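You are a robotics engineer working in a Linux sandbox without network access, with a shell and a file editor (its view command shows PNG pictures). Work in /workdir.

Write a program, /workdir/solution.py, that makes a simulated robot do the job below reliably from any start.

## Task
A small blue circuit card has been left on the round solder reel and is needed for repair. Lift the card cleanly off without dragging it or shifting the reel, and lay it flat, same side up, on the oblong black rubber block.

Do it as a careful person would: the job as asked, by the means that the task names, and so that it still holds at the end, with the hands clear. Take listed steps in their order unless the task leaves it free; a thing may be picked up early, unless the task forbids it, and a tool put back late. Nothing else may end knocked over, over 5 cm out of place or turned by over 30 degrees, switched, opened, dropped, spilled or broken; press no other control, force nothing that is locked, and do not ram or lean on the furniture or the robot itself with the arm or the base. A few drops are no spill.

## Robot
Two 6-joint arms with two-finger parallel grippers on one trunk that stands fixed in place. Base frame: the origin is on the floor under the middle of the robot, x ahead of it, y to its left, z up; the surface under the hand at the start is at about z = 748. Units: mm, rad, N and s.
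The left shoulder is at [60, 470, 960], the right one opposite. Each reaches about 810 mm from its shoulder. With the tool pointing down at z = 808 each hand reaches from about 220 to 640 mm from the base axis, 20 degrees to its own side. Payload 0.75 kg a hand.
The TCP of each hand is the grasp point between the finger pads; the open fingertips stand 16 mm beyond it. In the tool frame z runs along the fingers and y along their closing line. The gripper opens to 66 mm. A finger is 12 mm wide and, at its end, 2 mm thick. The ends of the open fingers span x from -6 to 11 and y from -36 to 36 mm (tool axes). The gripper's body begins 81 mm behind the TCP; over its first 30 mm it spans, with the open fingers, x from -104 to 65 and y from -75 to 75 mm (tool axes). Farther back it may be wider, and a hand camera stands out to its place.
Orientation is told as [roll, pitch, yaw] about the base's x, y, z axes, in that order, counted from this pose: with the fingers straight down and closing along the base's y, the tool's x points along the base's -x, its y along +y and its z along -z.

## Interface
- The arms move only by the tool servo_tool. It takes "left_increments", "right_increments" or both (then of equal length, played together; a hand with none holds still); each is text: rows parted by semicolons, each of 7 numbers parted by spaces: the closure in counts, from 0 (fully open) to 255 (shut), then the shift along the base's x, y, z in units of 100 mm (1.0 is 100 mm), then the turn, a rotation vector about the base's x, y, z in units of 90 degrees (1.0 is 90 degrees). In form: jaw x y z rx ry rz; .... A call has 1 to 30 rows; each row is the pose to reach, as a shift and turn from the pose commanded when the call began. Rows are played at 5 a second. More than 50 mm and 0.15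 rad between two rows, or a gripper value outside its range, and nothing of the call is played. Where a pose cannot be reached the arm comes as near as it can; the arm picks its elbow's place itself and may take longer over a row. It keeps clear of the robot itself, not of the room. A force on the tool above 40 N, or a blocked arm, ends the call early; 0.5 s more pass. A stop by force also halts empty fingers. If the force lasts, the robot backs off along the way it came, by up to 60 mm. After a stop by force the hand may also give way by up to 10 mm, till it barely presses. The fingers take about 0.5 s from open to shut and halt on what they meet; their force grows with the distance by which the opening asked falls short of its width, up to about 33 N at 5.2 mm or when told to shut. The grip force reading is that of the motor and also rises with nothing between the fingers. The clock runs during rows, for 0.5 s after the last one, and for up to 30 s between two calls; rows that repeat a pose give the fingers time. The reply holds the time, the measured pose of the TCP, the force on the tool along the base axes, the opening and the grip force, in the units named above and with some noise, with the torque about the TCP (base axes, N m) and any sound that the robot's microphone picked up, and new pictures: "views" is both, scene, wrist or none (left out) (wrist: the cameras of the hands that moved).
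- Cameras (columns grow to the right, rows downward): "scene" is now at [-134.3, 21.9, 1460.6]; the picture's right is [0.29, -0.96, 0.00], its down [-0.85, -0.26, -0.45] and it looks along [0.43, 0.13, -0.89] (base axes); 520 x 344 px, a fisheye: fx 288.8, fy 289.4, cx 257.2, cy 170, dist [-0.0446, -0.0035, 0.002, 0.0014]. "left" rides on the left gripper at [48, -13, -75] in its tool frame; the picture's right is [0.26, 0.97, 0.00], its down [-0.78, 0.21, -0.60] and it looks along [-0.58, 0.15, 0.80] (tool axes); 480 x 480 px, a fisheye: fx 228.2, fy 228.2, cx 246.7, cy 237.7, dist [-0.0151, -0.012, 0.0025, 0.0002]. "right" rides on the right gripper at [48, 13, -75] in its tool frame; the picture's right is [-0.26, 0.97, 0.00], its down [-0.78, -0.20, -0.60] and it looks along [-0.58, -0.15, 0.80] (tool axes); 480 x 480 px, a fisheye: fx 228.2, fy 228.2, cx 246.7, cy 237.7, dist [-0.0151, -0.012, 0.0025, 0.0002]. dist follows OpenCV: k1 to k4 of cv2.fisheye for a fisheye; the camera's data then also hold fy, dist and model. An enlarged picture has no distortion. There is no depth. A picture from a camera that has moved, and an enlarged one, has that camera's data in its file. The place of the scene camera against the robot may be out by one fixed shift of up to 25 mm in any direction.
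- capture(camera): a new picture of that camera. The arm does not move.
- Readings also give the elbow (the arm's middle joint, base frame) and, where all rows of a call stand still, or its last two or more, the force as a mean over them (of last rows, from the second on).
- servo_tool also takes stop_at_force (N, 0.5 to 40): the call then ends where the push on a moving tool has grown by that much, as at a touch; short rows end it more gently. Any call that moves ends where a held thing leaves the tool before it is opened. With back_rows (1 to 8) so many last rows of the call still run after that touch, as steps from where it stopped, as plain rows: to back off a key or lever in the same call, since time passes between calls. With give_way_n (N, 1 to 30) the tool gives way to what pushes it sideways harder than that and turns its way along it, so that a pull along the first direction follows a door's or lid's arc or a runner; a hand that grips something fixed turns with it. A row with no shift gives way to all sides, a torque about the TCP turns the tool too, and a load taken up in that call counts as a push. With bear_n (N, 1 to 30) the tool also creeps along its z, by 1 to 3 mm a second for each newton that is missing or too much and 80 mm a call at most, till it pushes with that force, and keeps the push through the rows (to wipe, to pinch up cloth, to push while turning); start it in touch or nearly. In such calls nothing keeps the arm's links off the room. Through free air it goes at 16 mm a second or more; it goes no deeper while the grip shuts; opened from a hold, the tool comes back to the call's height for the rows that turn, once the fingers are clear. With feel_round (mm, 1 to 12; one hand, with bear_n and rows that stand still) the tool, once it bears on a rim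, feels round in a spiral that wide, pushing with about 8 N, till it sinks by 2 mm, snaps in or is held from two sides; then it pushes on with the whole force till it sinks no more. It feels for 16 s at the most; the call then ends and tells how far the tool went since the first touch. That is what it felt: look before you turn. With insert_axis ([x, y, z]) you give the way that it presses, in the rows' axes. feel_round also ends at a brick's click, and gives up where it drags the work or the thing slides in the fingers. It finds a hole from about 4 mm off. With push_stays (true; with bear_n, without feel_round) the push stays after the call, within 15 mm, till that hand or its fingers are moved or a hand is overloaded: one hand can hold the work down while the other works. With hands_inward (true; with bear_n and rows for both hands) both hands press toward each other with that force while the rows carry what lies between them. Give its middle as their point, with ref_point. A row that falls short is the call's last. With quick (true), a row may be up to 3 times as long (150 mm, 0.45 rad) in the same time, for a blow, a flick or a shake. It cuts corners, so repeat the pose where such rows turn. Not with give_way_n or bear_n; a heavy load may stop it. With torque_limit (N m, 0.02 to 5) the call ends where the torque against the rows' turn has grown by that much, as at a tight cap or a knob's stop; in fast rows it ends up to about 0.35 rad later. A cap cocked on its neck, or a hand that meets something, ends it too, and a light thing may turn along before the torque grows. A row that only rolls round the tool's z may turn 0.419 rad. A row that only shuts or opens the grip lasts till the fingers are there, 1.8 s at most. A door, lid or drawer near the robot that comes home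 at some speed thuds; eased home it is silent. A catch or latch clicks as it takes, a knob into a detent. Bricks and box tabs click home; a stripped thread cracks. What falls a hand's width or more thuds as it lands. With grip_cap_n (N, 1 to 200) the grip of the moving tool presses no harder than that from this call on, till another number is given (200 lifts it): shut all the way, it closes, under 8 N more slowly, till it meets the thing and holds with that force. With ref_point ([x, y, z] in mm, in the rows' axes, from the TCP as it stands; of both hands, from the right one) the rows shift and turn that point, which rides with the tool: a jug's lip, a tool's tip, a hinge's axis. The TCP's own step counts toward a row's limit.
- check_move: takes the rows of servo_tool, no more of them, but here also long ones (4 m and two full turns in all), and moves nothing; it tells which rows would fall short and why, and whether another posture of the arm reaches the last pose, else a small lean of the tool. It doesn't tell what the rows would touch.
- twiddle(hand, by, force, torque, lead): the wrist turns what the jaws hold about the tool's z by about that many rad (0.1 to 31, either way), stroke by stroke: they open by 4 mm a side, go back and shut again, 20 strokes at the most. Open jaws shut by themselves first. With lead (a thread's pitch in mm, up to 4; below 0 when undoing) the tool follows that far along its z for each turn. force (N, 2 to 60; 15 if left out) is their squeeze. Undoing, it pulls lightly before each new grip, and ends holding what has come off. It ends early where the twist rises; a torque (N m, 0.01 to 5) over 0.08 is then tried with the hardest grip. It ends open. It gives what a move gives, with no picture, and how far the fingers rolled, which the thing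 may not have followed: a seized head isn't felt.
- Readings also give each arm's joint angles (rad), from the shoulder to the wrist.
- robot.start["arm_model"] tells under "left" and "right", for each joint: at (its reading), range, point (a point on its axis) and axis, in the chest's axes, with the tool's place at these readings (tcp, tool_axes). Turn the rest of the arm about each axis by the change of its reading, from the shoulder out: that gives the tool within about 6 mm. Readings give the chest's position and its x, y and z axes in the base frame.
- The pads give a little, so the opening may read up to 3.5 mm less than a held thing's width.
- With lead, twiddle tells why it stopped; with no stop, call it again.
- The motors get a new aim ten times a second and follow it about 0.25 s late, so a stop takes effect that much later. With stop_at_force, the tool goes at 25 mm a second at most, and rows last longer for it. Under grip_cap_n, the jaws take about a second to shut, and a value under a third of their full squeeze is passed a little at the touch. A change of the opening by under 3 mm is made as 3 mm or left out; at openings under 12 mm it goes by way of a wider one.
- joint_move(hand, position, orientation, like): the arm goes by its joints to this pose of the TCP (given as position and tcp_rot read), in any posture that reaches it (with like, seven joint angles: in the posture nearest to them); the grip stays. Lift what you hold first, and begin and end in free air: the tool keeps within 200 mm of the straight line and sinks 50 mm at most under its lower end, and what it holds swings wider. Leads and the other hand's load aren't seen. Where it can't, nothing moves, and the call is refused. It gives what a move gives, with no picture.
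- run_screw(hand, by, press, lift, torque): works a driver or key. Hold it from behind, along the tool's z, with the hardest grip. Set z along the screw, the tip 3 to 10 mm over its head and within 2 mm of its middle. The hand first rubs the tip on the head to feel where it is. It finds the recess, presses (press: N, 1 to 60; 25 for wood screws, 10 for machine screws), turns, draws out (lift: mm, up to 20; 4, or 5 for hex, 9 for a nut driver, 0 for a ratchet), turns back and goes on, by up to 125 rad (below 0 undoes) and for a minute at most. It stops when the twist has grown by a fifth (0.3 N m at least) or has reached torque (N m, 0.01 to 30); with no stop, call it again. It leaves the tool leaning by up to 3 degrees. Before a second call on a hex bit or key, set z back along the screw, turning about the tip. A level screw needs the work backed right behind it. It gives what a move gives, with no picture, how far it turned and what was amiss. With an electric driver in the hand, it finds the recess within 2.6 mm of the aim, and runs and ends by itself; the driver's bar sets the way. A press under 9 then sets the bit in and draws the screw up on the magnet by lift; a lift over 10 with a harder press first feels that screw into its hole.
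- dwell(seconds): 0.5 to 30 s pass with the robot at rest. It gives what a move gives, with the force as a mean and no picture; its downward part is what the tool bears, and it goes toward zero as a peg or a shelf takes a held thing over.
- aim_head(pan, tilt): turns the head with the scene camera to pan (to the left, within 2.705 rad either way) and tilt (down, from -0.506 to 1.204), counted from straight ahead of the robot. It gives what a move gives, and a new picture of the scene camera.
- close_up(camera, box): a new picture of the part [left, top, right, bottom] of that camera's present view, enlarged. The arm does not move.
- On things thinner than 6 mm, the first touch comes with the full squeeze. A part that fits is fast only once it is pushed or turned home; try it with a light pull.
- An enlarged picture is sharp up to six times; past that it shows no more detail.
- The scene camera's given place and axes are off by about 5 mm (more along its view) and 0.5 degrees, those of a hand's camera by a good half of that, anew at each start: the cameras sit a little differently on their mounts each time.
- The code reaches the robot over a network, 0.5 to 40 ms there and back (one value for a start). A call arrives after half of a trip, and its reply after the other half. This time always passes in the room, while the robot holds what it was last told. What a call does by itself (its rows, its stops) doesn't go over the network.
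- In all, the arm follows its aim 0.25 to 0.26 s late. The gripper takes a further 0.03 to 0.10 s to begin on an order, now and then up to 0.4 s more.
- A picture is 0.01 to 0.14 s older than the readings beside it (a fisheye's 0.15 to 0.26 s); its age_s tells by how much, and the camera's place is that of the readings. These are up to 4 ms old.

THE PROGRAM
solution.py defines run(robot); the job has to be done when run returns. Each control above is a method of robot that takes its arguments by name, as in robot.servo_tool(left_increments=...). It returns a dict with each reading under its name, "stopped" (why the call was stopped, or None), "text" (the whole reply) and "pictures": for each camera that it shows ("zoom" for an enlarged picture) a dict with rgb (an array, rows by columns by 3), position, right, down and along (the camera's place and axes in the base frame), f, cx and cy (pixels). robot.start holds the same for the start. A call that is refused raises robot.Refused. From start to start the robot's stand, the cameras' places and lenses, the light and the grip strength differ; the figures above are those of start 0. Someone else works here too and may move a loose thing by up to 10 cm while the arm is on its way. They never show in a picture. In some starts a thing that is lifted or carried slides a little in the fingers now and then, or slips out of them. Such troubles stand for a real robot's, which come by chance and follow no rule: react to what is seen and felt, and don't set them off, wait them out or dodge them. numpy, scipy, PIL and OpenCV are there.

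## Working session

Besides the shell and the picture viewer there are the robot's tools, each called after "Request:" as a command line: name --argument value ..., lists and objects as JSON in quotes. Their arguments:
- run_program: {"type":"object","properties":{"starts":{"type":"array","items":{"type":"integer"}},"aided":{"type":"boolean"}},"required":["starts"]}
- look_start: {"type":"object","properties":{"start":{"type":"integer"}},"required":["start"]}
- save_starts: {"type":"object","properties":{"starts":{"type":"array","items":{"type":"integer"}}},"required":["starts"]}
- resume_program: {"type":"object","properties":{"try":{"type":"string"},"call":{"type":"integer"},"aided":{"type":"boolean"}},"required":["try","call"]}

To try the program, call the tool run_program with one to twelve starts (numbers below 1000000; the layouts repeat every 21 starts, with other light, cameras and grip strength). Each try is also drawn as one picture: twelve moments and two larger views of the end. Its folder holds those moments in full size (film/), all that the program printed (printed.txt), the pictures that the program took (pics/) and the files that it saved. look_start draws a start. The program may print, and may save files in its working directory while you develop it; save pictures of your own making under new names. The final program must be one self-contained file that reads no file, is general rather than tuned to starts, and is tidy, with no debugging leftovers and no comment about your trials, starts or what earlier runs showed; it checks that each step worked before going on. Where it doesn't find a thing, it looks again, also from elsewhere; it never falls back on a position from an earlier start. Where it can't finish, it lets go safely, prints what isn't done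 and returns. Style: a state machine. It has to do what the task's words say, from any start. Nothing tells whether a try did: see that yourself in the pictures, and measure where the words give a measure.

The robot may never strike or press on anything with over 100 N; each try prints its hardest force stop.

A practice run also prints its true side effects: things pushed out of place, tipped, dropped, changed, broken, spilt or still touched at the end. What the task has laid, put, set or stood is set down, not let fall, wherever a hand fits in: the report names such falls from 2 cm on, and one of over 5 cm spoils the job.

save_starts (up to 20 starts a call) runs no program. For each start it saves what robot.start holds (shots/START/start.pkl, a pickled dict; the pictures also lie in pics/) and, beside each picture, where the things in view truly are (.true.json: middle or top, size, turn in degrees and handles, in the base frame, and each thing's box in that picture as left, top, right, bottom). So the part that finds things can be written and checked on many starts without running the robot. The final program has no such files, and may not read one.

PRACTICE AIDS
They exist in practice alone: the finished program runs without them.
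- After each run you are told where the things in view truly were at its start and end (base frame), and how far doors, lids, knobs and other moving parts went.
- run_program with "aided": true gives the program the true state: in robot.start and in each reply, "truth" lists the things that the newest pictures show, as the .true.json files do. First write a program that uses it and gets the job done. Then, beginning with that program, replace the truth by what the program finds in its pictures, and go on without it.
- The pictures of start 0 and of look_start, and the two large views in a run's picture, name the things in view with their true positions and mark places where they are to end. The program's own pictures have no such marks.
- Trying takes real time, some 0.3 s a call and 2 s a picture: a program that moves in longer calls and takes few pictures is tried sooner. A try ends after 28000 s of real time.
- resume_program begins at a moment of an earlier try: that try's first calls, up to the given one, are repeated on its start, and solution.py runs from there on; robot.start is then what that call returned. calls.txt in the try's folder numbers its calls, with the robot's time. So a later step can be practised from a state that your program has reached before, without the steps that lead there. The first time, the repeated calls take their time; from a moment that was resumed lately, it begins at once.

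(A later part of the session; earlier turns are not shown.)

```bash
cd /workdir && cat src/3_arm.py
```

```text
# ----------------------------------------------------------------------------------------- arm

HAND, IDLE_HAND = "right", "left"
FINGERS_DOWN = np.diag([-1.0, 1.0, -1.0])
TURN_WEIGHT = np.array([1, 1, 1, 40, 40, 40])    # a turn counts as the shift it gives at 40 mm


class Halted(Exception):
    """The robot ended a move early."""


def rows_text(closure, ways):
    return "; ".join(f"{closure} " + " ".join(f"{value:.5f}" for value in (*way[:3] / 100, *way[3:] / (np.pi / 2)))
                     for way in ways)


class Kinematics:
    """The chain of the six working joints, from the robot's own description."""
    LIMIT_MARGIN = 0.06
    LEAST_ELBOW_BEND = 0.74    # a straighter arm wavers, and reads forces that aren't there

    def __init__(self, start):
        model = start["arm_model"][HAND]
        chest = Pose.from_axes(start["chest axes"], start["chest position"])
        self.joints = [i for i, (low, high) in enumerate(model["range"]) if high > low]
        self.zero, points, axes, limits = (np.array(model[key], float)[self.joints]
                                           for key in ("at", "point", "axis", "range"))
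        self.points, self.axes = chest(points), unit(axes @ chest.R.T)
        self.tool = chest @ Pose.from_axes(model["tool_axes"], model["tcp"])
        self.low, self.high = limits[:, 0] + self.LIMIT_MARGIN, limits[:, 1] - self.LIMIT_MARGIN
        self.low[2] = self.LEAST_ELBOW_BEND
        self.shoulder = self.points[1]

    def forward(self, angles):
        """The tool's pose and Jacobian."""
        link, axes, points = Pose.flat([0, 0, 0]), [], []
        for axis, point, angle in zip(self.axes, self.points, angles - self.zero):
            axes.append(link.R @ axis)
            points.append(link(point))
            rotation = turn(axis * angle)
            link = link @ Pose(rotation, point - rotation @ point)
        tool = link @ self.tool
        return tool, np.hstack([np.cross(axes, tool.p - np.array(points)), axes]).T

    def inverse(self, goal, angles):
        """The joint angles for a tool pose, sought from the given ones, or None."""
        for _ in range(25):
            tool, jacobian = self.forward(angles)
            change = np.linalg.lstsq(jacobian, tool.way_to(goal), rcond=None)[0]
            angles = angles + change / max(1, abs(change).max() / 0.3)
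            angles[2] = max(angles[2], 0.1)
            if abs(change).max() < 1e-5:
                return angles
        return None


class Arm:
    """Moves the soft arm by its joints.

    A joint stands still until its command leads it by enough to overcome its load and friction.
    The lead for the load is learnt from each move; that for friction is given only while it moves.
    """
    PLAY = np.array([2, 22, 6, 3, 4, 2.5]) / 1000        # about half of each joint's dead band
    SCATTER = np.array([1.5, 4, 4, 2, 2, 2]) / 1000      # how exactly each joint can be set
    LEARNING = np.array([0.4, 0.7, 0.3, 0.3, 0.3, 0.3])
    SHOULDER = np.eye(6)[1]

    def __init__(self, robot):
        self.robot, self.chain = robot, Kinematics(robot.start)
        self.closure = 0
        self.read(robot.start)
        self.command, self.sag = self.angles.copy(), np.zeros(6)

    def read(self, reply):
        """Take in a reply. The position is read more finely than the angles, so it refines them."""
        angles = np.array(reply[f"{HAND}_joint angles"])[self.chain.joints]
        tool, jacobian = self.chain.forward(angles)
        self.angles = angles + np.linalg.pinv(jacobian[:3]) @ (reply[f"{HAND}_position"] - tool.p)
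        self.tool, self.jacobian = self.chain.forward(self.angles)
        self.opening = reply[f"{HAND}_opening"]
        self.reply = reply
        if reply.get("stopped"):
            self.command = self.angles + self.lead(self.SHOULDER)
            raise Halted(reply["stopped"])

    def lead(self, directions=0):
        return self.sag + directions * self.PLAY

    def angles_for(self, tool, near):
        angles = self.chain.inverse(tool, near)
        if angles is None:
            raise Halted("the pose is out of reach")
        return angles

    def swing(self, tool):
        """Move by the joints through free air. From then on the robot's own command is known exactly."""
        goal, like = self.angles_for(tool, self.angles), np.zeros(7)
        like[self.chain.joints] = command = goal + self.lead(np.sign(goal - self.angles))
        aim = self.chain.forward(command)[0]
        orientation = Rotation.from_matrix(aim.R @ FINGERS_DOWN).as_euler("xyz")
        self.read(self.robot.joint_move(hand=HAND, position=aim.p.tolist(), orientation=orientation.tolist(),
                                        like=like.tolist()))
        self.command = command
        self.sag += np.maximum(self.LEARNING, self.SHOULDER) * (goal - self.angles)

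    def play(self, commands, **options):
        """Send joint commands as rows, with more rows between where the steps are too long."""
        rows, last = [], self.command
        for command in commands:
            way = self.chain.forward(last)[0].way_to(self.chain.forward(command)[0])
            count = int(max(np.linalg.norm(way[:3]) / 45, np.linalg.norm(way[3:]) / 0.14)) + 1
            rows += list(np.linspace(last, command, count + 1)[1:])
            last = command
        for first in range(0, len(rows), 30):
            origin, batch = self.chain.forward(self.command)[0], rows[first:first + 30]
            text = rows_text(self.closure, [origin.way_to(self.chain.forward(row)[0]) for row in batch])
            self.read(self.robot.servo_tool(**{f"{HAND}_increments": text}, **options))
            self.command = batch[-1]

    def follow(self, path):
        """Run through joint angles, and learn from what each joint falls short by."""
        steps = np.diff([self.angles, *path], axis=0)
        directions = np.sign(steps) * (abs(steps) > 1e-4)
        commands = [angles + self.lead(direction) for angles, direction in zip(path, directions)]
        self.play([self.angles + self.lead(directions[0]), *commands, *[commands[-1]] * 3,
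                   *[path[-1] + self.lead()] * 2])
        self.sag += self.LEARNING * (path[-1] - self.angles)

    def reaches(self, tool):
        angles = self.chain.inverse(tool, self.angles)
        return angles is not None and all((self.chain.low < angles) & (angles < self.chain.high))

    def within_reach(self, tool):
        """The pose, drawn level toward the shoulder as far as is needed."""
        inward = unit((self.chain.shoulder - tool.p) * [1, 1, 0])
        nearer = (tool.moved(inward * distance) for distance in range(0, 300, 6))
        return next(filter(self.reaches, nearer), self.tool)

    def go(self, tool, step=25):
        """Move the tool along a straight line, by `step` mm a row."""
        way, path = self.tool.way_to(tool), [self.angles]
        count = int(max(np.linalg.norm(way[:3]) / step, np.linalg.norm(way[3:]) / 0.1)) + 1
        for share in np.arange(1, count + 1) / count:
            path.append(self.angles_for(self.tool.moved(way[:3] * share, way[3:] * share), path[-1]))
        self.follow(path[1:])

    def nudge(self, tool):
        """Make a small move with only those joints that help more than their stick-slip harms."""
        wanted, effect = self.tool.way_to(tool) * TURN_WEIGHT, self.jacobian * TURN_WEIGHT[:, None]

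        def plan(used):
            change = np.linalg.lstsq(effect * used, wanted, rcond=None)[0] * used
            return np.sum((effect @ change - wanted) ** 2) + np.sum((effect * used * self.SCATTER) ** 2), change

        plans = [plan(np.array(used)) for used in product((0, 1), repeat=6) if any(used)]
        change = min(plans, key=lambda entry: entry[0])[1]
        count = int(np.linalg.norm(wanted) / 3) + 1
        self.follow([self.angles + change * (k + 1) / count for k in range(count)])

    @property
    def arc(self):
        """The tool's way for each mm that the shoulder alone lifts it."""
        return self.jacobian[:3] @ self.SHOULDER / (self.jacobian[2] @ self.SHOULDER)

    def raise_by_shoulder(self, height):
        """Lift or lower with one joint alone, so that no other can set off first and push sideways."""
        change, start = self.SHOULDER * height / (self.jacobian[2] @ self.SHOULDER), self.tool.p[2]
        self.follow([self.angles + change * share for share in (1 / 3, 2 / 3, 1)])
        return self.tool.p[2] - start

    def set_jaws(self, opening, **options):
        self.closure = round(255 * (1 - opening / FULL_OPENING))
        self.play([self.command] * 2, **options)


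class Hand(Arm):
    """The arm with its wrist camera, and what that has shown of the hand's true pose."""

    def __init__(self, robot):
        super().__init__(robot)
        self.lens = View(robot.start["pictures"][HAND])
        self.camera = self.tool.inv() @ self.lens.pose    # the camera, in the tool's frame as read
        self.mount = self.camera.inv()                    # the fingers, in the camera's frame
        self.tilt = Pose.flat([0, 0, 0])                  # how the hand is truly turned against its reading
        self.calibrated = False

    @property
    def fingers(self):
        return self.tool @ self.tilt @ self.camera @ self.mount

    def tool_for(self, fingers):
        return fingers @ (self.tilt @ self.camera @ self.mount).inv()

    def steer(self, fingers, frame, tolerance):
        """True if the fingers are at that pose, within a tolerance along the frame's axes; else move them on."""
        way = self.fingers.way_to(fingers)
        if np.all(abs(way.reshape(2, 3) @ frame.R).ravel() < tolerance):
            return True
        if np.linalg.norm(way[:3]) > 11:
            self.go(self.tool_for(fingers), step=5)
        else:
            self.nudge(self.tool_for(fingers))
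        return False

    def look(self, points=None):
        """A wrist picture with the fingers masked: enlarged round the points, or the whole of it."""
        if points is None:
            view = View(self.robot.capture(camera=HAND)["pictures"][HAND])
        else:
            self.lens.pose = self.tool @ self.tilt @ self.camera
            view = View(self.robot.close_up(camera=HAND, box=self.lens.box_round(points))["pictures"]["zoom"])
        self.camera = self.tool.inv() @ view.pose
        view.pose = self.tool @ self.tilt @ self.camera
        for piece in finger_pieces(self.opening) if self.calibrated else ():
            view.hide(self.fingers(piece))
        return view

    def calibrate(self):
        """Measure where the wide open fingers are before the camera."""
        view = self.look(self.fingers([[x, y, z] for x, y, z in product((-10, 20), (-48, 48), (0, 20))]))
        fingers = find_fingers(view, self.fingers)
        if fingers:
            self.mount, self.calibrated = view.pose.inv() @ fingers, True

    def level_by(self, view, thing):
        """Correct the hand's tilt, and the view, by a thing that lies level. Gives its corrected pose."""
        spin = turn(np.cross(thing.R[:, 2], UP))
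        correction = Pose(spin, self.tool.p - spin @ self.tool.p)
        self.tilt = self.tool.inv() @ correction @ self.tool @ self.tilt
        view.pose = correction @ view.pose
        return correction @ thing
```

```bash
cd /workdir && cat src/4_job.py; cat src/debug.py
```

```text
# ----------------------------------------------------------------------------------------- job

WORK_AREA = np.array([430.0, 20.0, 775.0])    # the middle of the bench top that the hand can reach
HEAD_VIEWS = ((0.0, 0.85), (0.25, 0.95), (-0.25, 0.75))
HIGH = 1120.0                                 # a height at which the hands are out of the way
VIEW_LEAN = np.radians(25)
LEANS = np.radians(np.arange(18, 33.1, 1.5))
GRIP_OPENING = 42.0
GRIP_FORCE = 10.0
GRIP_DEPTH = 4.5                              # of the fingertips below the card
REEL_CLEARANCE = 2.2
CARRY_HEIGHT = 15.0


class State(Enum):
    SURVEY = auto()
    FIND_CARD = auto()
    MEASURE = auto()
    APPROACH = auto()
    GRIP = auto()
    LIFT = auto()
    FIND_BLOCK = auto()
    CARRY = auto()
    LOWER = auto()
    RELEASE = auto()
    VERIFY = auto()
    RETREAT = auto()
    RECOVER = auto()
    GIVE_UP = auto()
    DONE = auto()


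class Job:
    """One method for each state; each does its step, checks it and names the next state."""
    MOST_VISITS = 7

    def __init__(self, robot):
        self.robot, self.hand = robot, Hand(robot)
        self.visits = Counter()
        self.card = self.block = self.reel = None    # where they were last seen
        self.on_reel = False
        self.hold = None                             # the fingers, in the card's frame
        self.leads = []                              # places where the card may be

    def run(self):
        state = State.SURVEY
        while state is not State.DONE:
            self.visits[state] += 1
            if self.visits[state] > self.MOST_VISITS:
                state = State.GIVE_UP
            try:
                state = getattr(self, state.name.lower())()
            except (Halted, self.robot.Refused) as reason:
                print(f"{state.name} was halted: {reason}")
                state = State.RECOVER

    # -- moving

    def outward(self, slab):
        return slab.facing(slab.p - self.hand.chain.shoulder)

    def viewpoint(self, place, height):
        """The tool's pose for looking down on a place, as near to over it as the arm reaches."""
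        fingers = Pose.flat(place.p + UP * height, place.yaw) @ leaning_fingers(VIEW_LEAN, 18, 0)
        return self.hand.within_reach(self.hand.tool_for(fingers))

    def rise(self, height, step=10):
        self.hand.go(self.hand.tool.moved(UP * height), step)

    def break_contact(self):
        """Lift the hand cleanly by a few mm."""
        risen = 0
        for _ in range(6):
            risen += self.hand.raise_by_shoulder(10 - risen)
            if risen > 4:
                return
        raise Halted("the hand does not rise")

    def bring_card(self, card, step):
        self.hand.go(self.hand.tool_for(card @ self.hold), step)

    def goal(self, short=0.0):
        """The card's place on the block, or so many mm short of it."""
        return self.block @ Pose.flat([-short, 0, CARD.thickness])

    def gap(self):
        return self.card.p[2] - self.goal().p[2]

    def holding(self):
        return self.hand.closure == 255 and -4 < self.hand.opening - CARD.width < 2

    def lies_on_block(self):
        offset = abs(self.goal().inv()(self.card.p))
        return all(offset < [14, 7, 5]) and self.card.slope < np.radians(8)

    # -- seeing

    def see_card(self, leeway=50):
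        """Measure the card anew near where it was. Gives the view, or None if it isn't there."""
        view = self.hand.look(self.card(CARD.corners(leeway - 28)))
        card = fit_card(view, self.card) or find_card(view, self.card.p, leeway)
        if card is None:
            return None
        self.card = self.outward(card)
        return view

    def see_held(self, points):
        """A view of the points with the held card masked; it also shows if the card has slid."""
        self.card = self.hand.fingers @ self.hold.inv()
        view = self.hand.look(points)
        self.card = fit_card(view, self.card) or self.card
        self.hold = self.card.inv() @ self.hand.fingers
        view.hide(self.card(CARD.corners(0.7)))
        return view

    def see_block(self):
        """Seek the block in the whole wrist picture, then measure it in an enlarged one."""
        def look(points=None):
            view = self.hand.look(points)
            view.hide(self.card(CARD.corners(0.7)))
            return view

        for score, pose in search_slab(look(), BlockLook(), self.block.p, 150, (-12, 0, 12)):
            block = score > 0.3 and find_block(look(pose(BLOCK.corners(25))), pose.p, 60)
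            if block:
                self.block = self.outward(block)
                return True
        return False

    def see_block_below(self):
        """Follow the block while the held card hides most of it."""
        card = self.hand.fingers @ self.hold.inv()
        block = track_block(self.see_held(np.vstack([self.block(BLOCK.corners(12)), card(CARD.corners(8))])), self.block)
        self.block = block or self.block
        return block is not None

    def plan_hold(self):
        """The hold with the least lean that reaches both the card and its place on the block."""
        places = [place.moved(UP * height) for place in (self.card, self.goal()) for height in (0, CARRY_HEIGHT)]
        for lean in LEANS:
            if self.on_reel:
                x, y, _ = self.card.inv()(self.reel)
                rim = x + np.sqrt(max(REEL_RADIUS ** 2 - (CARD.width / 2 - abs(y)) ** 2, 0))
                hold = leaning_fingers(lean, rim + REEL_CLEARANCE + GRIP_DEPTH * np.tan(lean + BACK_FLARE), GRIP_DEPTH)
            else:
                hold = leaning_fingers(lean, 0, 0)
            if all(self.hand.reaches(self.hand.tool_for(place @ hold)) for place in places):
                break
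        return hold

    # -- states

    def survey(self):
        """With both hands out of the way, note from the head what may be the card and the block."""
        hand = self.hand
        climb = HIGH - hand.reply[f"{IDLE_HAND}_position"][2]
        ways = [np.r_[UP * climb * k / 6, 0, 0, 0] for k in range(1, 7)]
        self.robot.servo_tool(**{f"{IDLE_HAND}_increments": rows_text(0, ways)})
        hand.swing(hand.within_reach(hand.tool.moved(UP * (HIGH - hand.tool.p[2]))))
        pan, tilt = HEAD_VIEWS[(self.visits[State.SURVEY] - 1) % len(HEAD_VIEWS)]
        scene = View(self.robot.aim_head(pan=pan, tilt=tilt)["pictures"]["scene"])
        box = scene.box_round(WORK_AREA + np.array([[-190, 0, 0], [190, 0, 0], [0, -200, 0], [0, 200, 0]]))
        view = View(self.robot.close_up(camera="scene", box=box)["pictures"]["zoom"])
        self.leads = [pose.p for _, pose in search_slab(view, CardLook(0.5), WORK_AREA, 220, step=2)[:2]]
        self.block = self.outward(search_slab(view, BlockLook(), WORK_AREA - UP * 10, 220, step=2)[0][1])
        return State.FIND_CARD

    def find_card(self):
        """Make sure of the card from well above, and from several sides, since it may glare."""
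        lead = self.leads.pop(0)
        over = WORK_AREA + np.clip(lead - WORK_AREA, -60, 60)
        for aside in ([-20, -20, 0], [-80, -10, 0], [20, 20, 0]):
            self.hand.swing(self.viewpoint(Pose.flat(over + aside, np.pi / 2), 200))
            card = find_card(self.hand.look(Pose.flat(lead)(CARD.corners(85))), lead, 120)
            if card:
                self.card = self.outward(card)
                return State.MEASURE
        return State.FIND_CARD if self.leads else State.SURVEY

    def measure(self):
        """From close by, measure the fingers, the card and what it lies on, and plan the hold."""
        hand = self.hand
        hand.go(self.viewpoint(self.card, 100))
        self.see_card(leeway=80)
        self.on_reel, seen = False, False
        for height, aside in ((45, 0), (35, -10), (55, 15)):
            hand.go(self.viewpoint(self.card @ Pose.flat([0, aside, 0]), height), step=15)
            if not hand.calibrated:
                hand.calibrate()
            view = hand.calibrated and self.see_card()
            if view:
                seen = True
                self.on_reel = find_reel(view, self.card) is not None
                if self.on_reel:
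                    self.card = hand.level_by(view, self.card)
                    self.reel = find_reel(view, self.card)
                if self.reel is not None:
                    break
        if not seen:
            return State.RECOVER
        self.see_block()
        if np.linalg.norm(self.card.p - self.block.p) < 25 and self.visits[State.VERIFY] == 0:
            return State.VERIFY
        self.hold = self.plan_hold()
        return State.APPROACH

    def approach(self):
        """Bring the fingers astride the card, looking again after each step."""
        hand, planned = self.hand, self.card
        hand.set_jaws(GRIP_OPENING, grip_cap_n=GRIP_FORCE)
        self.bring_card(self.card.moved(UP * 24), step=10)
        last = (0, [1.0, 0.7, 1.2, 0.04, 0.07, 0.03]) if self.on_reel else (3, [2.0, 1.2, 1.5, 0.025, 0.07, 0.04])
        for height, tolerance in ((10, [1.5, 1.2, 2.5, 0.03, 0.05, 0.025]), last):
            for _ in range(12):
                view = self.see_card()
                if not view or np.linalg.norm(self.card.p - planned.p) > 15:
                    return State.RECOVER
                if self.on_reel:
                    self.card = hand.level_by(view, self.card)
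                if hand.steer((self.card @ self.hold).moved(UP * height), self.card, tolerance):
                    break
            else:
                return State.RECOVER
        if not self.on_reel:
            for _ in range(5):
                if hand.raise_by_shoulder(-4) > -1:
                    break
        return State.GRIP

    def grip(self):
        hand = self.hand
        hand.set_jaws(CARD.width + 3.5)
        hand.set_jaws(0)
        if not self.holding() or not self.see_card():
            return State.RECOVER
        self.hold = self.card.inv() @ hand.fingers
        return State.LIFT

    def lift(self):
        lying = self.card
        self.break_contact()
        self.bring_card(lying.moved(UP * (CARRY_HEIGHT if self.on_reel else 2 * CARRY_HEIGHT)), step=4)
        self.see_held(lying(CARD.corners(22)))
        return State.FIND_BLOCK if self.holding() else State.RECOVER

    def find_block(self):
        """Carry the card level to where the whole block shows beyond it, and measure that."""
        for short, aside in ((80, 0), (80, -35), (120, 0)):
            stand_off = self.goal(short) @ Pose.flat([0, aside, 0])
            stand_off.p[2] = max(self.card.p[2], self.block.p[2] + 25)
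            self.hand.go(self.hand.within_reach(self.hand.tool_for(stand_off @ self.hold)), step=15)
            self.see_held(stand_off(CARD.corners(22)))
            if not self.holding():
                return State.RECOVER
            if self.see_block():
                return State.CARRY
        return State.FIND_BLOCK

    def carry(self):
        self.bring_card(self.goal(35).moved(UP * 20), step=12)
        if not self.see_block_below():
            return State.RECOVER
        self.bring_card(self.goal().moved(self.hand.arc * 13), step=8)
        return State.LOWER

    def lower(self):
        """Line the card up over the block, then sink it by the shoulder till it all but touches."""
        hand = self.hand
        for _ in range(6):
            if not self.see_block_below() or not self.holding():
                return State.RECOVER
            above = self.goal().moved(hand.arc * np.clip(self.gap(), 7, 13))
            if hand.steer(above @ self.hold, self.block, [3, 1.3, 3, 0.05, 0.05, 0.05]):
                break
        for _ in range(8):
            gap = self.gap()
            if gap < 2:
                return State.RELEASE
            sunk = -hand.raise_by_shoulder(-max(gap - 4, min(gap - 1, 3)))
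            if not self.see_block_below() or not self.holding():
                return State.RECOVER
            if gap < 3.5 and sunk < 0.5:
                return State.RELEASE
        return State.RECOVER

    def release(self):
        self.hand.set_jaws(GRIP_OPENING)
        self.break_contact()
        self.rise(20)
        self.hand.set_jaws(FULL_OPENING)
        return State.VERIFY

    def verify(self):
        for height, aside in ((None, 0), (45, -15), (60, 15)):
            if height:
                self.hand.go(self.viewpoint(self.goal() @ Pose.flat([0, aside, 0]), height), step=10)
            view = self.hand.look(self.block(BLOCK.corners(15)))
            card = fit_card(view, self.card) or find_card(view, self.goal().p, 60)
            if card:
                self.card = self.outward(card)
                view.hide(card(CARD.corners(0.7)))
                block = track_block(view, self.block)
                self.block = block or self.block
                if block and self.lies_on_block():
                    return State.RETREAT
        return State.RECOVER

    def retreat(self):
        with suppress(Halted):
            self.hand.go(self.hand.within_reach(self.hand.tool.moved(UP * 100)), step=15)
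        print("The card lies flat on the block.")
        return State.DONE

    def recover(self):
        """Back off upward. Go on with the card if it is still held, else seek it again."""
        hand = self.hand
        if self.holding() and self.visits[State.LIFT]:
            self.rise(max(self.block.p[2] + 30 - self.card.p[2], 3), step=5)
            hand.swing(hand.tool.moved(UP * 3))
            self.card = hand.fingers @ self.hold.inv()
            return State.FIND_BLOCK
        hand.set_jaws(max(hand.opening, GRIP_OPENING))
        self.rise(40)
        hand.set_jaws(FULL_OPENING)
        if self.card is None:
            return State.SURVEY
        self.leads = [np.r_[self.card.p[:2], WORK_AREA[2]]]
        return State.FIND_CARD

    def give_up(self):
        """Set down what is held, and get clear."""
        hand = self.hand
        with suppress(Halted, self.robot.Refused):
            for _ in range(12 if self.holding() else 0):
                if hand.raise_by_shoulder(-6) > -1:
                    break
        with suppress(Halted, self.robot.Refused):
            hand.set_jaws(max(hand.opening, GRIP_OPENING))
            self.rise(60)
        print("Not done: the card was not seen to lie flat on the rubber block.")
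        return State.DONE


def run(robot):
    Job(robot).run()


# ---- practice only
import pickle, time, traceback
np.set_printoptions(suppress=True, linewidth=200, precision=1, floatmode='fixed')
LOG, LINES, TRUTH = [], [], {}
def say(*a): LINES.append(' '.join(str(x) for x in a))
class Spy:
    def __init__(s, robot): s._r = robot; s.start = robot.start; s.Refused = robot.Refused; LOG.append(('start', {}, robot.start))
    def __getattr__(s, name):
        def call(**kw):
            r = getattr(s._r, name)(**kw); LOG.append((name, kw, r))
            for t in r.get('truth', []): TRUTH[t['name']] = t
            if r.get('stopped'): say('   STOPPED', name, r['stopped'])
            return r
        return call
def _wrap(cls, name, after):
    f = getattr(cls, name)
    def g(self, *a, **k):
        before = getattr(self, 'tool', None), getattr(self, 'angles', None)
        r = f(self, *a, **k); after(self, r, before, *a); return r
    setattr(cls, name, g)
def _truth():
    return ' '.join('%s %s y%s t%s' % (n[:4], TRUTH[n]['centre'], TRUTH[n]['yaw'], TRUTH[n]['tilt']) for n in ('blue spare phone board', 'solder reel', 'black hard rubber block') if n in TRUTH)
_wrap(Arm, 'follow', lambda s, r, b, path: say('   %d t=%.1f want' % (len(LOG) - 1, s.reply['t']), b[0].way_to(s.chain.forward(path[-1])[0])[:3], 'got', b[0].way_to(s.tool)[:3], 'dq', np.round((path[-1] - b[1]) * 1e3).astype(int), 'err', np.round((path[-1] - s.angles) * 1e3).astype(int), 'sag', np.round(s.sag * 1e3).astype(int), 'op', s.opening))
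_wrap(Arm, 'set_jaws', lambda s, r, b, o: say('   %d t=%.1f jaws %.0f moved' % (len(LOG) - 1, s.reply['t'], o), b[0].way_to(s.tool)[:3], 'dq', np.round((s.angles - b[1]) * 1e3).astype(int), 'op', s.opening, _truth()))
_wrap(Arm, 'swing', lambda s, r, b, o: say('   %d t=%.1f swing' % (len(LOG) - 1, s.reply['t']), s.tool.p, 'sag', np.round(s.sag * 1e3).astype(int)))
_wrap(Hand, 'level_by', lambda s, r, b, v, t: say('      level %.2f tilt' % np.degrees(t.slope), np.degrees(turn_of(s.tilt.R))))
_wrap(Hand, 'calibrate', lambda s, r, b: say('      calibrated', s.calibrated, (s.camera @ s.mount).p))
_nudge = Arm.nudge
def _n(s, tool):
    w = s.tool.way_to(tool); say('      nudge', w[:3], np.degrees(w[3:]), _truth()); _nudge(s, tool)
Arm.nudge = _n
_wrap(Job, 'see_block_below', lambda s, r, b: say('      both', r, 'card in block', s.block.inv()(s.card.p) - [0, 0, 1], 'true', Pose.flat(np.array(TRUTH['black hard rubber block']['centre']) + [0, 0, 5.5], np.radians(TRUTH['black hard rubber block']['yaw'] + 180)).inv()(TRUTH['blue spare phone board']['centre']) if TRUTH else '', 'block', s.block.p, 'B', s.hold([TIP_BACK, 0, TIP_Z]), 'slope %.1f' % np.degrees(s.card.slope)))
def _state(name):
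    f = getattr(Job, name)
    def g(s):
        say(name.upper()); r = f(s); h = s.hand
        d = lambda P: '-' if P is None else '%s y%.1f s%.1f' % (P.p, np.degrees(P.yaw), np.degrees(P.slope))
        say('  ->', r.name, 'card', d(s.card), 'block', d(s.block), 'q', np.round(h.angles, 2).tolist(), 'op', h.opening, h.reply['right_grasp_force'], '|', _truth())
        if s.card is not None and name in ('approach', 'grip', 'lift', 'lower'):
            g_ = s.card.inv() @ h.fingers
            say('     cornerB in card', g_([TIP_BACK, 0, TIP_Z]), 'lean %.1f' % np.degrees(np.arctan2(g_.R[0, 2], -g_.R[2, 2])), 'yaxis', np.degrees(g_.R[::2, 1]), 'card in block', s.block.inv()(s.card.p) if s.block else '')
        return r
    setattr(Job, name, g)
for _s in State:
    if _s is not State.DONE: _state(_s.name.lower())
def run(robot):
    try:
        Job(Spy(robot)).run()
    except Exception:
        say(traceback.format_exc()); print(traceback.format_exc()[-600:])
    finally:
        open('trace.txt', 'w').write('\n'.join(LINES) + '\n')
        pickle.dump(LOG, open('log.pkl', 'wb'))
```

```bash
cd /workdir && cut -c1-260 runs/017_start9/trace.txt; ls runs/017_start9 runs/017_start9/film; cat summ.py
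```

```text
SURVEY
   2 t=2.9 swing [ 322.9 -145.4 1106.6] sag [  0 -27  -2  -1  -1   0]
  -> FIND_CARD card - block [386.8  67.7 765.0] y96.0 s0.0 q [0.89, 0.26, 1.06, 0.01, 1.86, 0.89] op 65.9 0.1 | blue [478.0, -15.0, 788.0] y-92.0 t0 sold [487.0, -24.0, 775.0] y-90.0 t0 blac [385.0, 75.0, 766.0] y-80.0 t0
FIND_CARD
   5 t=6.5 swing [468.9 -33.5 986.6] sag [ -1 -30  -2   1  -2  -1]
  -> MEASURE card [475.7  -6.2 789.7] y89.9 s4.1 block [386.8  67.7 765.0] y96.0 s0.0 q [0.71, 0.72, 0.78, 0.33, 1.37, 2.26] op 65.9 0.0 | blue [478.0, -15.0, 788.0] y-92.0 t0 sold [487.0, -24.0, 775.0] y-90.0 t0 blac [385.0, 75.0, 766.0] y-80.0 t0
MEASURE
   7 t=10.0 want [  2.8  35.5 -82.9] got [  3.8  34.7 -83.0] dq [  44  142   16    7 -175  -13] err [ 2  2 -4 -2  4  3] sag [  0 -29  -4   0  -1   0] op 65.9
   9 t=13.1 want [  7.6  -2.7 -55.0] got [  6.8  -2.9 -57.5] dq [-14  74  43  27 -96 -77] err [-2 -2 -4  3  3  3] sag [  0 -30  -5   1   0   1] op 65.9
      calibrated True [-0.1  3.1  3.5]
      level 3.74 tilt [-2.0 -3.0 -0.9]
  -> APPROACH card [485.4 -19.0 791.4] y90.2 s0.0 block [384.2  70.6 766.0] y101.9 s0.1 q [0.74, 0.94, 0.85, 0.36, 1.09, 2.17] op 65.9 0.0 | blue [478.0, -15.0, 788.0] y-92.0 t0 sold [487.0, -24.0, 775.0] y-90.0 t0 blac [385.0, 75.0, 766.0] y-80.0 t0
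APPROACH
   14 t=16.6 jaws 42 moved [0.6 0.4 0.6] dq [ 0  0 -2  0 -1  0] op 42.1 blue [478.0, -15.0, 788.0] y-92.0 t0 sold [487.0, -24.0, 775.0] y-90.0 t0 blac [385.0, 75.0, 766.0] y-80.0 t0
   15 t=18.7 want [  1.9  -4.3 -18.3] got [  2.5  -4.1 -19.3] dq [-17  33   1  40  -6  -8] err [ 0 -5  7  3 -3 -1] sag [  0 -34  -3   2  -1   0] op 42.1
      level 0.27 tilt [-1.9 -2.8 -0.9]
   17 t=21.1 want [ -0.4   0.4 -13.0] got [ -0.7  -0.8 -13.7] dq [  2  17  11   3 -27 -10] err [ 1  2 -5  1  0 -3] sag [  0 -33  -4   2  -1  -1] op 42.1
      level 0.05 tilt [-2.0 -2.8 -0.9]
      level 0.17 tilt [-1.9 -2.9 -0.9]
      nudge [ 0.2  1.4 -9.0] [ 0.3 -0.2  0.0] blue [478.0, -15.0, 788.0] y-92.0 t0 sold [487.0, -24.0, 775.0] y-90.0 t0 blac [385.0, 75.0, 766.0] y-80.0 t0
   20 t=23.8 want [ 0.1  1.0 -9.0] got [ -1.2   0.3 -10.3] dq [  0   0  36  18 -52 -23] err [ 1  0 -5 -4 -1  3] sag [  0 -32  -6   1  -1   0] op 42.1
      level 0.19 tilt [-1.7 -2.8 -0.8]
      nudge [2.1 1.2 1.3] [-0.6 -0.1 -0.0] blue [478.0, -15.0, 788.0] y-92.0 t0 sold [487.0, -24.0, 775.0] y-90.0 t0 blac [385.0, 75.0, 766.0] y-80.0 t0
   22 t=25.7 want [2.1 1.2 0.5] got [2.0 1.7 2.1] dq [  0   0   0   0 -12   0] err [ 0  0  5  0 -6  0] sag [  0 -32  -4   1  -3   0] op 42.1
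      level 0.12 tilt [-1.6 -2.7 -0.8]
  -> GRIP card [486.3 -18.0 791.7] y89.8 s0.0 block [384.2  70.6 766.0] y101.9 s0.1 q [0.72, 0.99, 0.89, 0.42, 1.0, 2.13] op 42.1 0.0 | blue [478.0, -15.0, 788.0] y-92.0 t0 sold [487.0, -24.0, 775.0] y-90.0 t0 blac [385.0, 75.0, 766.0] y-80.0 t0
     cornerB in card [19.7  0.1 -4.5] lean 23.6 yaxis [-0.1  0.3] card in block [-107.7  -81.6   25.6]
GRIP
   24 t=26.7 jaws 36 moved [0.6 0.4 1.2] dq [ 0  0 -4  0  1  2] op 34.9 blue [478.0, -15.0, 788.0] y-92.0 t0 sold [487.0, -24.0, 775.0] y-90.0 t0 blac [385.0, 75.0, 766.0] y-80.0 t0
   25 t=28.0 jaws 0 moved [1.0 0.2 0.3] dq [ 0 -1  1  0 -6 -2] op 31.7 blue [479.0, -15.0, 788.0] y-93.0 t0 sold [487.0, -24.0, 775.0] y-90.0 t0 blac [385.0, 75.0, 766.0] y-80.0 t0
  -> LIFT card [487.0 -18.3 791.0] y88.6 s0.1 block [384.2  70.6 766.0] y101.9 s0.1 q [0.72, 0.99, 0.89, 0.42, 1.0, 2.13] op 31.7 7.7 | blue [479.0, -15.0, 788.0] y-93.0 t0 sold [487.0, -24.0, 775.0] y-90.0 t0 blac [385.0, 75.0, 766.0] y-80.0 t0
     cornerB in card [20.9  0.0 -3.0] lean 23.9 yaxis [0.9 0.6] card in block [-108.2  -82.2   24.9]
LIFT
   27 t=30.6 want [ 1.8  1.6 10.0] got [ 2.2  1.8 11.5] dq [  0 -16   0   0   0   0] err [ 0  5 -5  0  6  2] sag [  0 -29  -6   1  -1   1] op 31.7
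   28 t=33.3 want [-2.2 -1.8  3.5] got [-1.9 -1.6  5.2] dq [  0  -1 -14  -8  34  17] err [ 0  5 -4 -1  4  1] sag [  0 -26  -7   1   0   1] op 31.7
  -> FIND_BLOCK card [487.8 -18.4 808.2] y88.6 s0.6 block [384.2  70.6 766.0] y101.9 s0.1 q [0.72, 0.96, 0.88, 0.41, 1.02, 2.14] op 31.7 7.7 | blue [480.0, -15.0, 805.0] y-93.0 t1 sold [487.0, -24.0, 775.0] y-90.0 t0 blac [385.0, 75.0, 766.0] y-80.0 t0
     cornerB in card [21.0 -0.0 -2.9] lean 24.6 yaxis [0.9 0.7] card in block [-108.5  -83.0   42.1]
FIND_BLOCK
   30 t=36.5 want [-90.4   9.5   0.1] got [-90.2  10.1  -0.4] dq [ 102 -168  331   90  -92 -223] err [ 0 -3  3 -1  0  1] sag [  0 -28  -6   0   0   1] op 31.7
  -> CARRY card [400.6  -7.0 807.9] y101.8 s0.4 block [391.4  74.0 774.0] y101.2 s0.0 q [0.83, 0.8, 1.21, 0.51, 0.93, 1.92] op 31.7 8.7 | blue [392.0, -5.0, 804.0] y-79.0 t0 sold [487.0, -24.0, 775.0] y-90.0 t0 blac [385.0, 75.0, 766.0] y-80.0 t0
CARRY
   STOPPED servo_tool stopped in row 6 (right hand): the held thing left the tool; the commanded pose is now the measured one
RECOVER
   35 t=41.3 jaws 42 moved [-0.1  0.1 -0.1] dq [ 0  0  1  2 -1 -2] op 41.4 blue [390.0, 16.0, 772.0] y-76.0 t0 sold [487.0, -24.0, 775.0] y-90.0 t0 blac [385.0, 75.0, 766.0] y-80.0 t0
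   36 t=44.0 want [-0.0 -0.0 40.0] got [ 2.7  1.7 48.0] dq [  0 -57 -30 -24  78  44] err [ 1  8 11  4 -3 -1] sag [  0 -22  -3   2  -1   1] op 41.4
   37 t=45.2 jaws 66 moved [-1.1  0.4  0.4] dq [ 0  0  0  5  3 -1] op 65.9 blue [390.0, 16.0, 772.0] y-76.0 t0 sold [487.0, -24.0, 775.0] y-90.0 t0 blac [385.0, 75.0, 766.0] y-80.0 t0
  -> FIND_CARD card [400.6  -7.0 807.9] y101.8 s0.4 block [391.4  74.0 774.0] y101.2 s0.0 q [0.88, 0.86, 0.97, 0.44, 1.05, 2.07] op 65.9 0.0 | blue [390.0, 16.0, 772.0] y-76.0 t0 sold [487.0, -24.0, 775.0] y-90.0 t0 blac [385.0, 75.0, 766.0] y-80.0 t0
FIND_CARD
   38 t=46.4 swing [376.4 -15.3 991.2] sag [ -1 -21  -4   2   0   1]
  -> MEASURE card [389.6   4.5 783.2] y106.0 s1.1 block [391.4  74.0 774.0] y101.2 s0.0 q [0.84, 0.46, 1.22, 0.37, 1.13, 2.32] op 65.9 0.1 | blue [390.0, 16.0, 772.0] y-76.0 t0 sold [487.0, -24.0, 775.0] y-90.0 t0 blac [385.0, 75.0, 766.0] y-80.0 t0
MEASURE
   40 t=49.9 want [  6.7  30.3 -90.4] got [  5.4  31.3 -96.5] dq [  -1  249 -122   97   -5 -337] err [ -2 -12   1  -4   2   3] sag [ -1 -30  -4   1   1   1] op 65.9
   42 t=52.9 want [  8.4  10.8 -55.4] got [  7.4   9.2 -54.8] dq [  3 118 -28  20 -88 -48] err [ 0  4 -4  4 -6 -4] sag [ -1 -27  -5   2  -1   0] op 65.9
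  -> APPROACH card [398.1  15.2 776.8] y105.7 s1.5 block [391.0  74.9 774.1] y101.7 s0.0 q [0.85, 0.83, 1.08, 0.49, 1.04, 1.94] op 65.9 0.1 | blue [390.0, 16.0, 772.0] y-76.0 t0 sold [487.0, -24.0, 775.0] y-90.0 t0 blac [385.0, 75.0, 766.0] y-80.0 t0
APPROACH
   46 t=56.2 jaws 42 moved [0.2 0.1 0.8] dq [-1  0 -3  1  3  0] op 42.1 blue [390.0, 16.0, 772.0] y-76.0 t0 sold [487.0, -24.0, 775.0] y-90.0 t0 blac [385.0, 75.0, 766.0] y-80.0 t0
   47 t=58.5 want [  6.2 -16.1 -22.5] got [  6.2 -17.1 -22.0] dq [ -8  -3  70 -49 -65  -7] err [ 1  2 -2  2 -2  0] sag [ -1 -25  -6   3  -2   0] op 42.1
   49 t=61.1 want [ -0.8   1.0 -15.0] got [ -2.1  -0.3 -17.4] dq [  1  26   6  16 -28 -14] err [ 0 -1 -6 -2  1  1] sag [ -1 -26  -8   2  -2   0] op 42.1
      nudge [1.4 1.5 2.6] [-0.1  0.1 -0.1] blue [390.0, 16.0, 772.0] y-76.0 t0 sold [487.0, -24.0, 775.0] y-90.0 t0 blac [385.0, 75.0, 766.0] y-80.0 t0
   51 t=63.3 want [1.3 1.2 2.3] got [2.3 1.1 3.3] dq [ -9   0   0  35   0 -26] err [ 2  0  2 -3 -2  1] sag [  0 -26  -7   1  -2   1] op 42.1
      nudge [-0.2  0.2 -7.4] [-1.6 -0.8 -0.0] blue [390.0, 16.0, 772.0] y-76.0 t0 sold [487.0, -24.0, 775.0] y-90.0 t0 blac [385.0, 75.0, 766.0] y-80.0 t0
   54 t=65.7 want [-0.4  0.1 -7.1] got [ 1.4  0.2 -6.1] dq [ 12   0  19 -32 -40  21] err [2 0 3 1 1 1] sag [  1 -26  -6   1  -2   1] op 42.1
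      nudge [-1.8  0.0 -1.9] [-1.2  1.3  0.4] blue [390.0, 16.0, 772.0] y-76.0 t0 sold [487.0, -24.0, 775.0] y-90.0 t0 blac [385.0, 75.0, 766.0] y-80.0 t0
   56 t=67.7 want [-1.9 -0.1 -1.5] got [-1.0 -0.2 -1.2] dq [  8   0   0 -25   0  28] err [1 0 1 0 1 0] sag [  1 -26  -6   1  -2   1] op 42.1
      nudge [-1.0 -0.0 -1.1] [-0.3  1.6  0.9] blue [390.0, 16.0, 772.0] y-76.0 t0 sold [487.0, -24.0, 775.0] y-90.0 t0 blac [385.0, 75.0, 766.0] y-80.0 t0
   58 t=69.7 want [-1.0 -0.6 -0.2] got [-0.9 -0.7  0.7] dq [ 0  0  0  0  6 -4] err [ 0  0  3  3 -5 -4] sag [  1 -25  -5   2  -3   0] op 42.1
      nudge [-0.1  0.6 -1.6] [0.1 1.5 0.6] blue [390.0, 16.0, 772.0] y-76.0 t0 sold [487.0, -24.0, 775.0] y-90.0 t0 blac [385.0, 75.0, 766.0] y-80.0 t0
   60 t=71.6 want [ 0.0  0.0 -0.0] got [0.1 0.2 0.4] dq [0 0 0 0 0 0] err [0 0 1 0 0 0] sag [  1 -25  -5   2  -3   0] op 42.1
      nudge [-0.2  0.4 -2.0] [0.1 1.5 0.6] blue [390.0, 16.0, 772.0] y-76.0 t0 sold [487.0, -24.0, 775.0] y-90.0 t0 blac [385.0, 75.0, 766.0] y-80.0 t0
   62 t=73.6 want [-0.4  0.1 -1.1] got [ 0.6  0.6 -0.9] dq [  6   0   0 -21  -4  20] err [0 0 0 0 5 1] sag [  1 -25  -5   2  -2   0] op 42.1
      nudge [-0.8 -0.6 -1.4] [0.6 2.3 0.9] blue [390.0, 16.0, 772.0] y-76.0 t0 sold [487.0, -24.0, 775.0] y-90.0 t0 blac [385.0, 75.0, 766.0] y-80.0 t0
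   64 t=75.6 want [-1.2 -0.8 -0.2] got [-1.8 -0.3 -0.0] dq [0 0 0 0 7 0] err [-1  0  0 -2 -1 -2] sag [  1 -25  -5   2  -2  -1] op 42.1
      nudge [ 0.8  0.2 -1.3] [0.8 1.9 0.9] blue [390.0, 16.0, 772.0] y-76.0 t0 sold [487.0, -24.0, 775.0] y-90.0 t0 blac [385.0, 75.0, 766.0] y-80.0 t0
   66 t=77.6 want [ 0.3 -0.3 -0.2] got [0.1 0.1 0.2] dq [ 0  0  0 -3  0  0] err [ 0  0  0 -3  0  0] sag [  1 -25  -4   1  -2  -1] op 42.1
      nudge [ 0.7  0.2 -1.5] [0.7 1.9 0.9] blue [390.0, 16.0, 772.0] y-76.0 t0 sold [487.0, -24.0, 775.0] y-90.0 t0 blac [385.0, 75.0, 766.0] y-80.0 t0
   68 t=79.5 want [ 0.3 -0.4 -0.2] got [ 1.2 -1.1 -0.3] dq [ 0  0  0 -3  0  0] err [ 1  0  1  6 -1 -3] sag [  1 -25  -4   2  -2  -2] op 42.1
      nudge [-0.4  0.9 -1.3] [1.2 2.1 0.8] blue [390.0, 16.0, 772.0] y-76.0 t0 sold [487.0, -24.0, 775.0] y-90.0 t0 blac [385.0, 75.0, 766.0] y-80.0 t0
   70 t=81.5 want [-0.3  0.7 -1.1] got [-0.3  0.9 -1.1] dq [-12   0  15  57 -15 -51] err [-1 -1  2  3 -1  0] sag [  1 -26  -4   3  -2  -2] op 42.1
   72 t=83.9 want [-0.8 -0.9 -4.0] got [-1.3 -1.7 -6.7] dq [0 7 0 0 0 0] err [ 0 -2 -7 -2  7  7] sag [  1 -27  -6   3   0   0] op 42.1
   73 t=86.2 want [-0.8 -0.9 -4.0] got [ 0.1 -0.2 -1.2] dq [0 7 0 0 0 0] err [ 1  3  4  0 -4  0] sag [  1 -25  -4   3  -1   0] op 42.1
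   74 t=88.5 want [-0.8 -0.9 -4.0] got [ 0.8  0.3 -0.1] dq [0 7 0 0 0 0] err [ 2  5  3 -5 -1  5] sag [  2 -21  -4   1  -2   2] op 41.8
  -> GRIP card [397.2  14.9 775.7] y105.1 s0.6 block [391.0  74.9 774.1] y101.7 s0.0 q [0.84, 0.87, 1.18, 0.47, 0.91, 1.9] op 41.8 0.1 | blue [389.0, 17.0, 772.0] y-76.0 t0 sold [485.0, -22.0, 775.0] y-90.0 t0 blac [385.0, 75.0, 766.0] y-80.0 t0
     cornerB in card [-1.6  0.9 -6.0] lean 21.6 yaxis [-0.2  0.9] card in block [-60.0   6.0   1.6]
GRIP
   75 t=89.7 jaws 36 moved [ 1.1  0.3 -0.3] dq [-1  0  2  3 -8  0] op 35.3 blue [389.0, 17.0, 772.0] y-76.0 t0 sold [485.0, -22.0, 775.0] y-90.0 t0 blac [385.0, 75.0, 766.0] y-80.0 t0
   76 t=90.8 jaws 0 moved [-0.6 -0.6 -0.6] dq [ 2  0  1 -8  2  5] op 31.7 blue [389.0, 16.0, 772.0] y-76.0 t1 sold [484.0, -21.0, 775.0] y-90.0 t0 blac [385.0, 75.0, 766.0] y-80.0 t0
  -> LIFT card [396.8  14.8 775.1] y104.9 s0.7 block [391.0  74.9 774.1] y101.7 s0.0 q [0.84, 0.87, 1.18, 0.46, 0.9, 1.9] op 31.7 7.7 | blue [389.0, 16.0, 772.0] y-76.0 t1 sold [484.0, -21.0, 775.0] y-90.0 t1 blac [385.0, 75.0, 766.0] y-80.0 t0
     cornerB in card [-2.4 -0.1 -6.6] lean 21.3 yaxis [-0.2  1.0] card in block [-60.0   6.5   1.1]
LIFT
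   78 t=93.2 want [ 1.9  2.2 10.0] got [0.0 1.6 5.0] dq [  0 -17   0   0   0   0] err [-2 -8  0  2  0 -4] sag [  1 -27  -4   2  -2   1] op 31.7
   79 t=96.3 want [-0.0 -1.6 25.0] got [ 0.1 -1.7 25.3] dq [ -2 -42 -10 -18  55  29] err [-1  1 -1  4  1 -2] sag [  1 -26  -4   3  -1   0] op 31.7
  -> FIND_BLOCK card [397.0  14.8 804.9] y104.6 s3.8 block [391.0  74.9 774.1] y101.7 s0.0 q [0.84, 0.82, 1.17, 0.44, 0.95, 1.94] op 31.7 8.5 | blue [390.0, 17.0, 801.0] y-77.0 t4 sold [483.0, -21.0, 775.0] y-90.0 t0 blac [385.0, 75.0, 766.0] y-80.0 t0
     cornerB in card [-2.6  0.0 -5.9] lean 18.2 yaxis [0.2 0.1] card in block [-60.1   6.3  30.8]
FIND_BLOCK
   81 t=98.5 want [ 10.0 -17.3   0.5] got [  8.2 -18.1  -0.5] dq [-20  -4 -10 -65  49  81] err [-1  2 -8 -1  2  0] sag [  0 -25  -6   3  -1   0] op 31.7
  -> CARRY card [405.4  -4.3 803.8] y101.7 s0.3 block [388.8  73.0 773.5] y101.8 s0.1 q [0.82, 0.81, 1.17, 0.37, 1.0, 2.02] op 31.7 7.9 | blue [399.0, -2.0, 801.0] y-80.0 t1 sold [483.0, -21.0, 775.0] y-90.0 t0 blac [385.0, 75.0, 766.0] y-80.0 t0
CARRY
   85 t=102.0 want [-9.4 43.1 -9.3] got [-10.2  41.8 -12.9] dq [  66  123 -209  -34   65  104] err [ 0 -4 -4  1  1  1] sag [  0 -27  -8   3   0   1] op 31.7
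      both True card in block [-36.5   1.5  17.7] true [-35.2   2.1  16.5] block [389.2  73.1 772.6] B [-2.7 -0.0 -5.9] slope 0.7
   87 t=105.0 want [-4.0 38.5 -4.7] got [-2.5 39.8  0.6] dq [  47  143 -267  -28   90   90] err [  1   0  17   0 -12  -6] sag [  1 -27  -2   3  -4  -1] op 31.7
  -> LOWER card [395.2  37.1 791.2] y101.9 s0.7 block [389.2  73.1 772.6] y101.8 s0.0 q [0.93, 1.08, 0.68, 0.31, 1.17, 2.22] op 31.7 7.7 | blue [387.0, 80.0, 788.0] y-81.0 t1 sold [483.0, -21.0, 775.0] y-90.0 t0 blac [385.0, 75.0, 766.0] y-80.0 t0
LOWER
      both True card in block [ 4.5 -3.0 17.5] true [ 4.6 -2.8 16.5] block [391.0  72.3 773.0] B [-2.6  0.0 -5.9] slope 0.4
      nudge [ 0.1 -2.4 -4.5] [-0.1  0.4  0.7] blue [387.0, 80.0, 788.0] y-81.0 t1 sold [483.0, -21.0, 775.0] y-90.0 t0 blac [385.0, 75.0, 766.0] y-80.0 t0
   89 t=107.2 want [ 0.0 -2.4 -4.5] got [-0.7 -4.1 -8.4] dq [ 0  0 13 -7 -7 -9] err [  1   0 -12   0   6   2] sag [  1 -27  -6   3  -2  -1] op 31.7
      both True card in block [ 0.6 -1.6  9.0] true [ 0.8 -1.2  8.5] block [390.5  72.2 773.1] B [-2.6  0.0 -5.9] slope 0.9
   91 t=109.9 want [-0.8 -1.1 -5.0] got [-0.4  0.8  0.0] dq [0 8 0 0 0 0] err [  0  -1  17  -1 -13   0] sag [  1 -28  -1   2  -6  -1] op 31.7
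      both True card in block [ 1.3 -1.5  8.9] true [ 1.8 -1.3  8.5] block [390.3  72.3 773.3] B [-2.6 -0.0 -5.9] slope 0.9
   93 t=112.4 want [-0.8 -1.0 -4.9] got [-1.3 -1.3 -8.0] dq [0 8 0 0 0 0] err [ 0 -7  3  0 -1 -2] sag [  0 -33   0   2  -6  -1] op 31.7
      both True card in block [ 0.1 -0.2  1.3] true [0.0 0.0 0.5] block [390.4  72.4 773.1] B [-2.7  0.0 -6.0] slope 0.3
  -> RELEASE card [390.6  72.5 775.4] y102.2 s0.3 block [390.4  72.4 773.1] y102.2 s0.0 q [0.93, 1.1, 0.69, 0.31, 1.17, 2.21] op 31.7 8.1 | blue [385.0, 75.0, 772.0] y-80.0 t0 sold [483.0, -20.0, 775.0] y-90.0 t0 blac [385.0, 75.0, 766.0] y-80.0 t0
     cornerB in card [-2.7  0.0 -6.0] lean 16.7 yaxis [ 0.2 -0.3] card in block [ 0.1 -0.2  2.3]
RELEASE
   95 t=113.7 jaws 42 moved [ 0.1 -0.3 -2.7] dq [  0   0  10   0 -12  -2] op 41.4 blue [385.0, 75.0, 772.0] y-80.0 t0 sold [483.0, -20.0, 775.0] y-90.0 t0 blac [385.0, 75.0, 766.0] y-80.0 t0
   96 t=116.0 want [ 1.6  2.2 10.0] got [2.2 2.3 7.7] dq [  0 -16   0   0   0   0] err [ 0 -3 -3  1  8  0] sag [  0 -35  -1   3  -4  -1] op 41.4
   97 t=118.3 want [-0.0 -0.0 20.0] got [-0.2 -0.5 17.8] dq [  0 -27 -14  -5  39  13] err [  0   3 -13  -1  11   4] sag [  1 -33  -5   2   0   0] op 41.4
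   98 t=119.5 jaws 66 moved [-0.6  0.1  0.5] dq [ 0  0 -1  4  3  0] op 65.9 blue [385.0, 75.0, 772.0] y-80.0 t0 sold [483.0, -20.0, 775.0] y-90.0 t0 blac [385.0, 75.0, 766.0] y-80.0 t0
  -> VERIFY card [390.6  72.5 775.4] y102.2 s0.3 block [390.4  72.4 773.1] y102.2 s0.0 q [0.93, 1.06, 0.7, 0.3, 1.18, 2.21] op 65.9 0.0 | blue [385.0, 75.0, 772.0] y-80.0 t0 sold [483.0, -20.0, 775.0] y-90.0 t0 blac [385.0, 75.0, 766.0] y-80.0 t0
VERIFY
  -> RETREAT card [390.3  72.1 775.6] y102.3 s0.5 block [390.2  72.0 773.2] y102.3 s0.0 q [0.93, 1.06, 0.7, 0.3, 1.18, 2.21] op 65.9 0.0 | blue [385.0, 75.0, 772.0] y-80.0 t0 sold [483.0, -20.0, 775.0] y-90.0 t0 blac [385.0, 75.0, 766.0] y-80.0 t0
RETREAT
   100 t=122.8 want [-12.6 -20.4 100.0] got [-13.1 -20.0 104.7] dq [  -4 -226  100  -12  121   35] err [ 0  6  3 -3 -4 -1] sag [  0 -28  -4   1  -2   0] op 65.9
  -> DONE card [390.3  72.1 775.6] y102.3 s0.5 block [390.2  72.0 773.2] y102.3 s0.0 q [0.93, 0.83, 0.79, 0.29, 1.3, 2.25] op 65.9 0.0 | blue [385.0, 75.0, 772.0] y-80.0 t0 sold [483.0, -20.0, 775.0] y-90.0 t0 blac [385.0, 75.0, 766.0] y-80.0 t0
runs/017_start9:
calls.txt
film
film.png
log.pkl
pics
printed.txt
solution.py
trace.txt

runs/017_start9/film:
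00_0s.png
01_10s.png
02_24s.png
03_31s.png
04_44s.png
05_56s.png
06_70s.png
07_82s.png
08_96s.png
09_102s.png
10_116s.png
11_123s.png
import pickle,glob,sys,re,numpy as np
CN,BN,RN='blue spare phone board','black hard rubber block','solder reel'
for d in sorted(glob.glob('runs/%s_*'%sys.argv[1]),key=lambda d:int(d.split('start')[1])):
    L=pickle.load(open(d+'/log.pkl','rb')); T={}; first={}
    for n,k,r in L:
        for t in r.get('truth',[]): T[t['name']]=t; first.setdefault(t['name'],t)
    tr=open(d+'/trace.txt').read(); st=[l for l in tr.split('\n') if re.fullmatch('[A-Z_]+',l)]
    mv={n:round(float(np.linalg.norm(np.subtract(T[n]['centre'],first[n]['centre']))),1) for n in T if n!=CN and 'centre' in T[n]}
    s=' '.join(x[:2]+x[-1].lower() if x.startswith(('FI','RE')) else x[:2] for x in st)
    print(d[5:],s,'| off',(np.subtract(T[CN]['centre'],T[BN]['centre']).tolist(),T[CN]['tilt']) if T else '', {k[-10:]:v for k,v in mv.items() if v>1.5},'stops',tr.count('STOPPED'),'TRACE' if 'Traceback' in tr else '')
```

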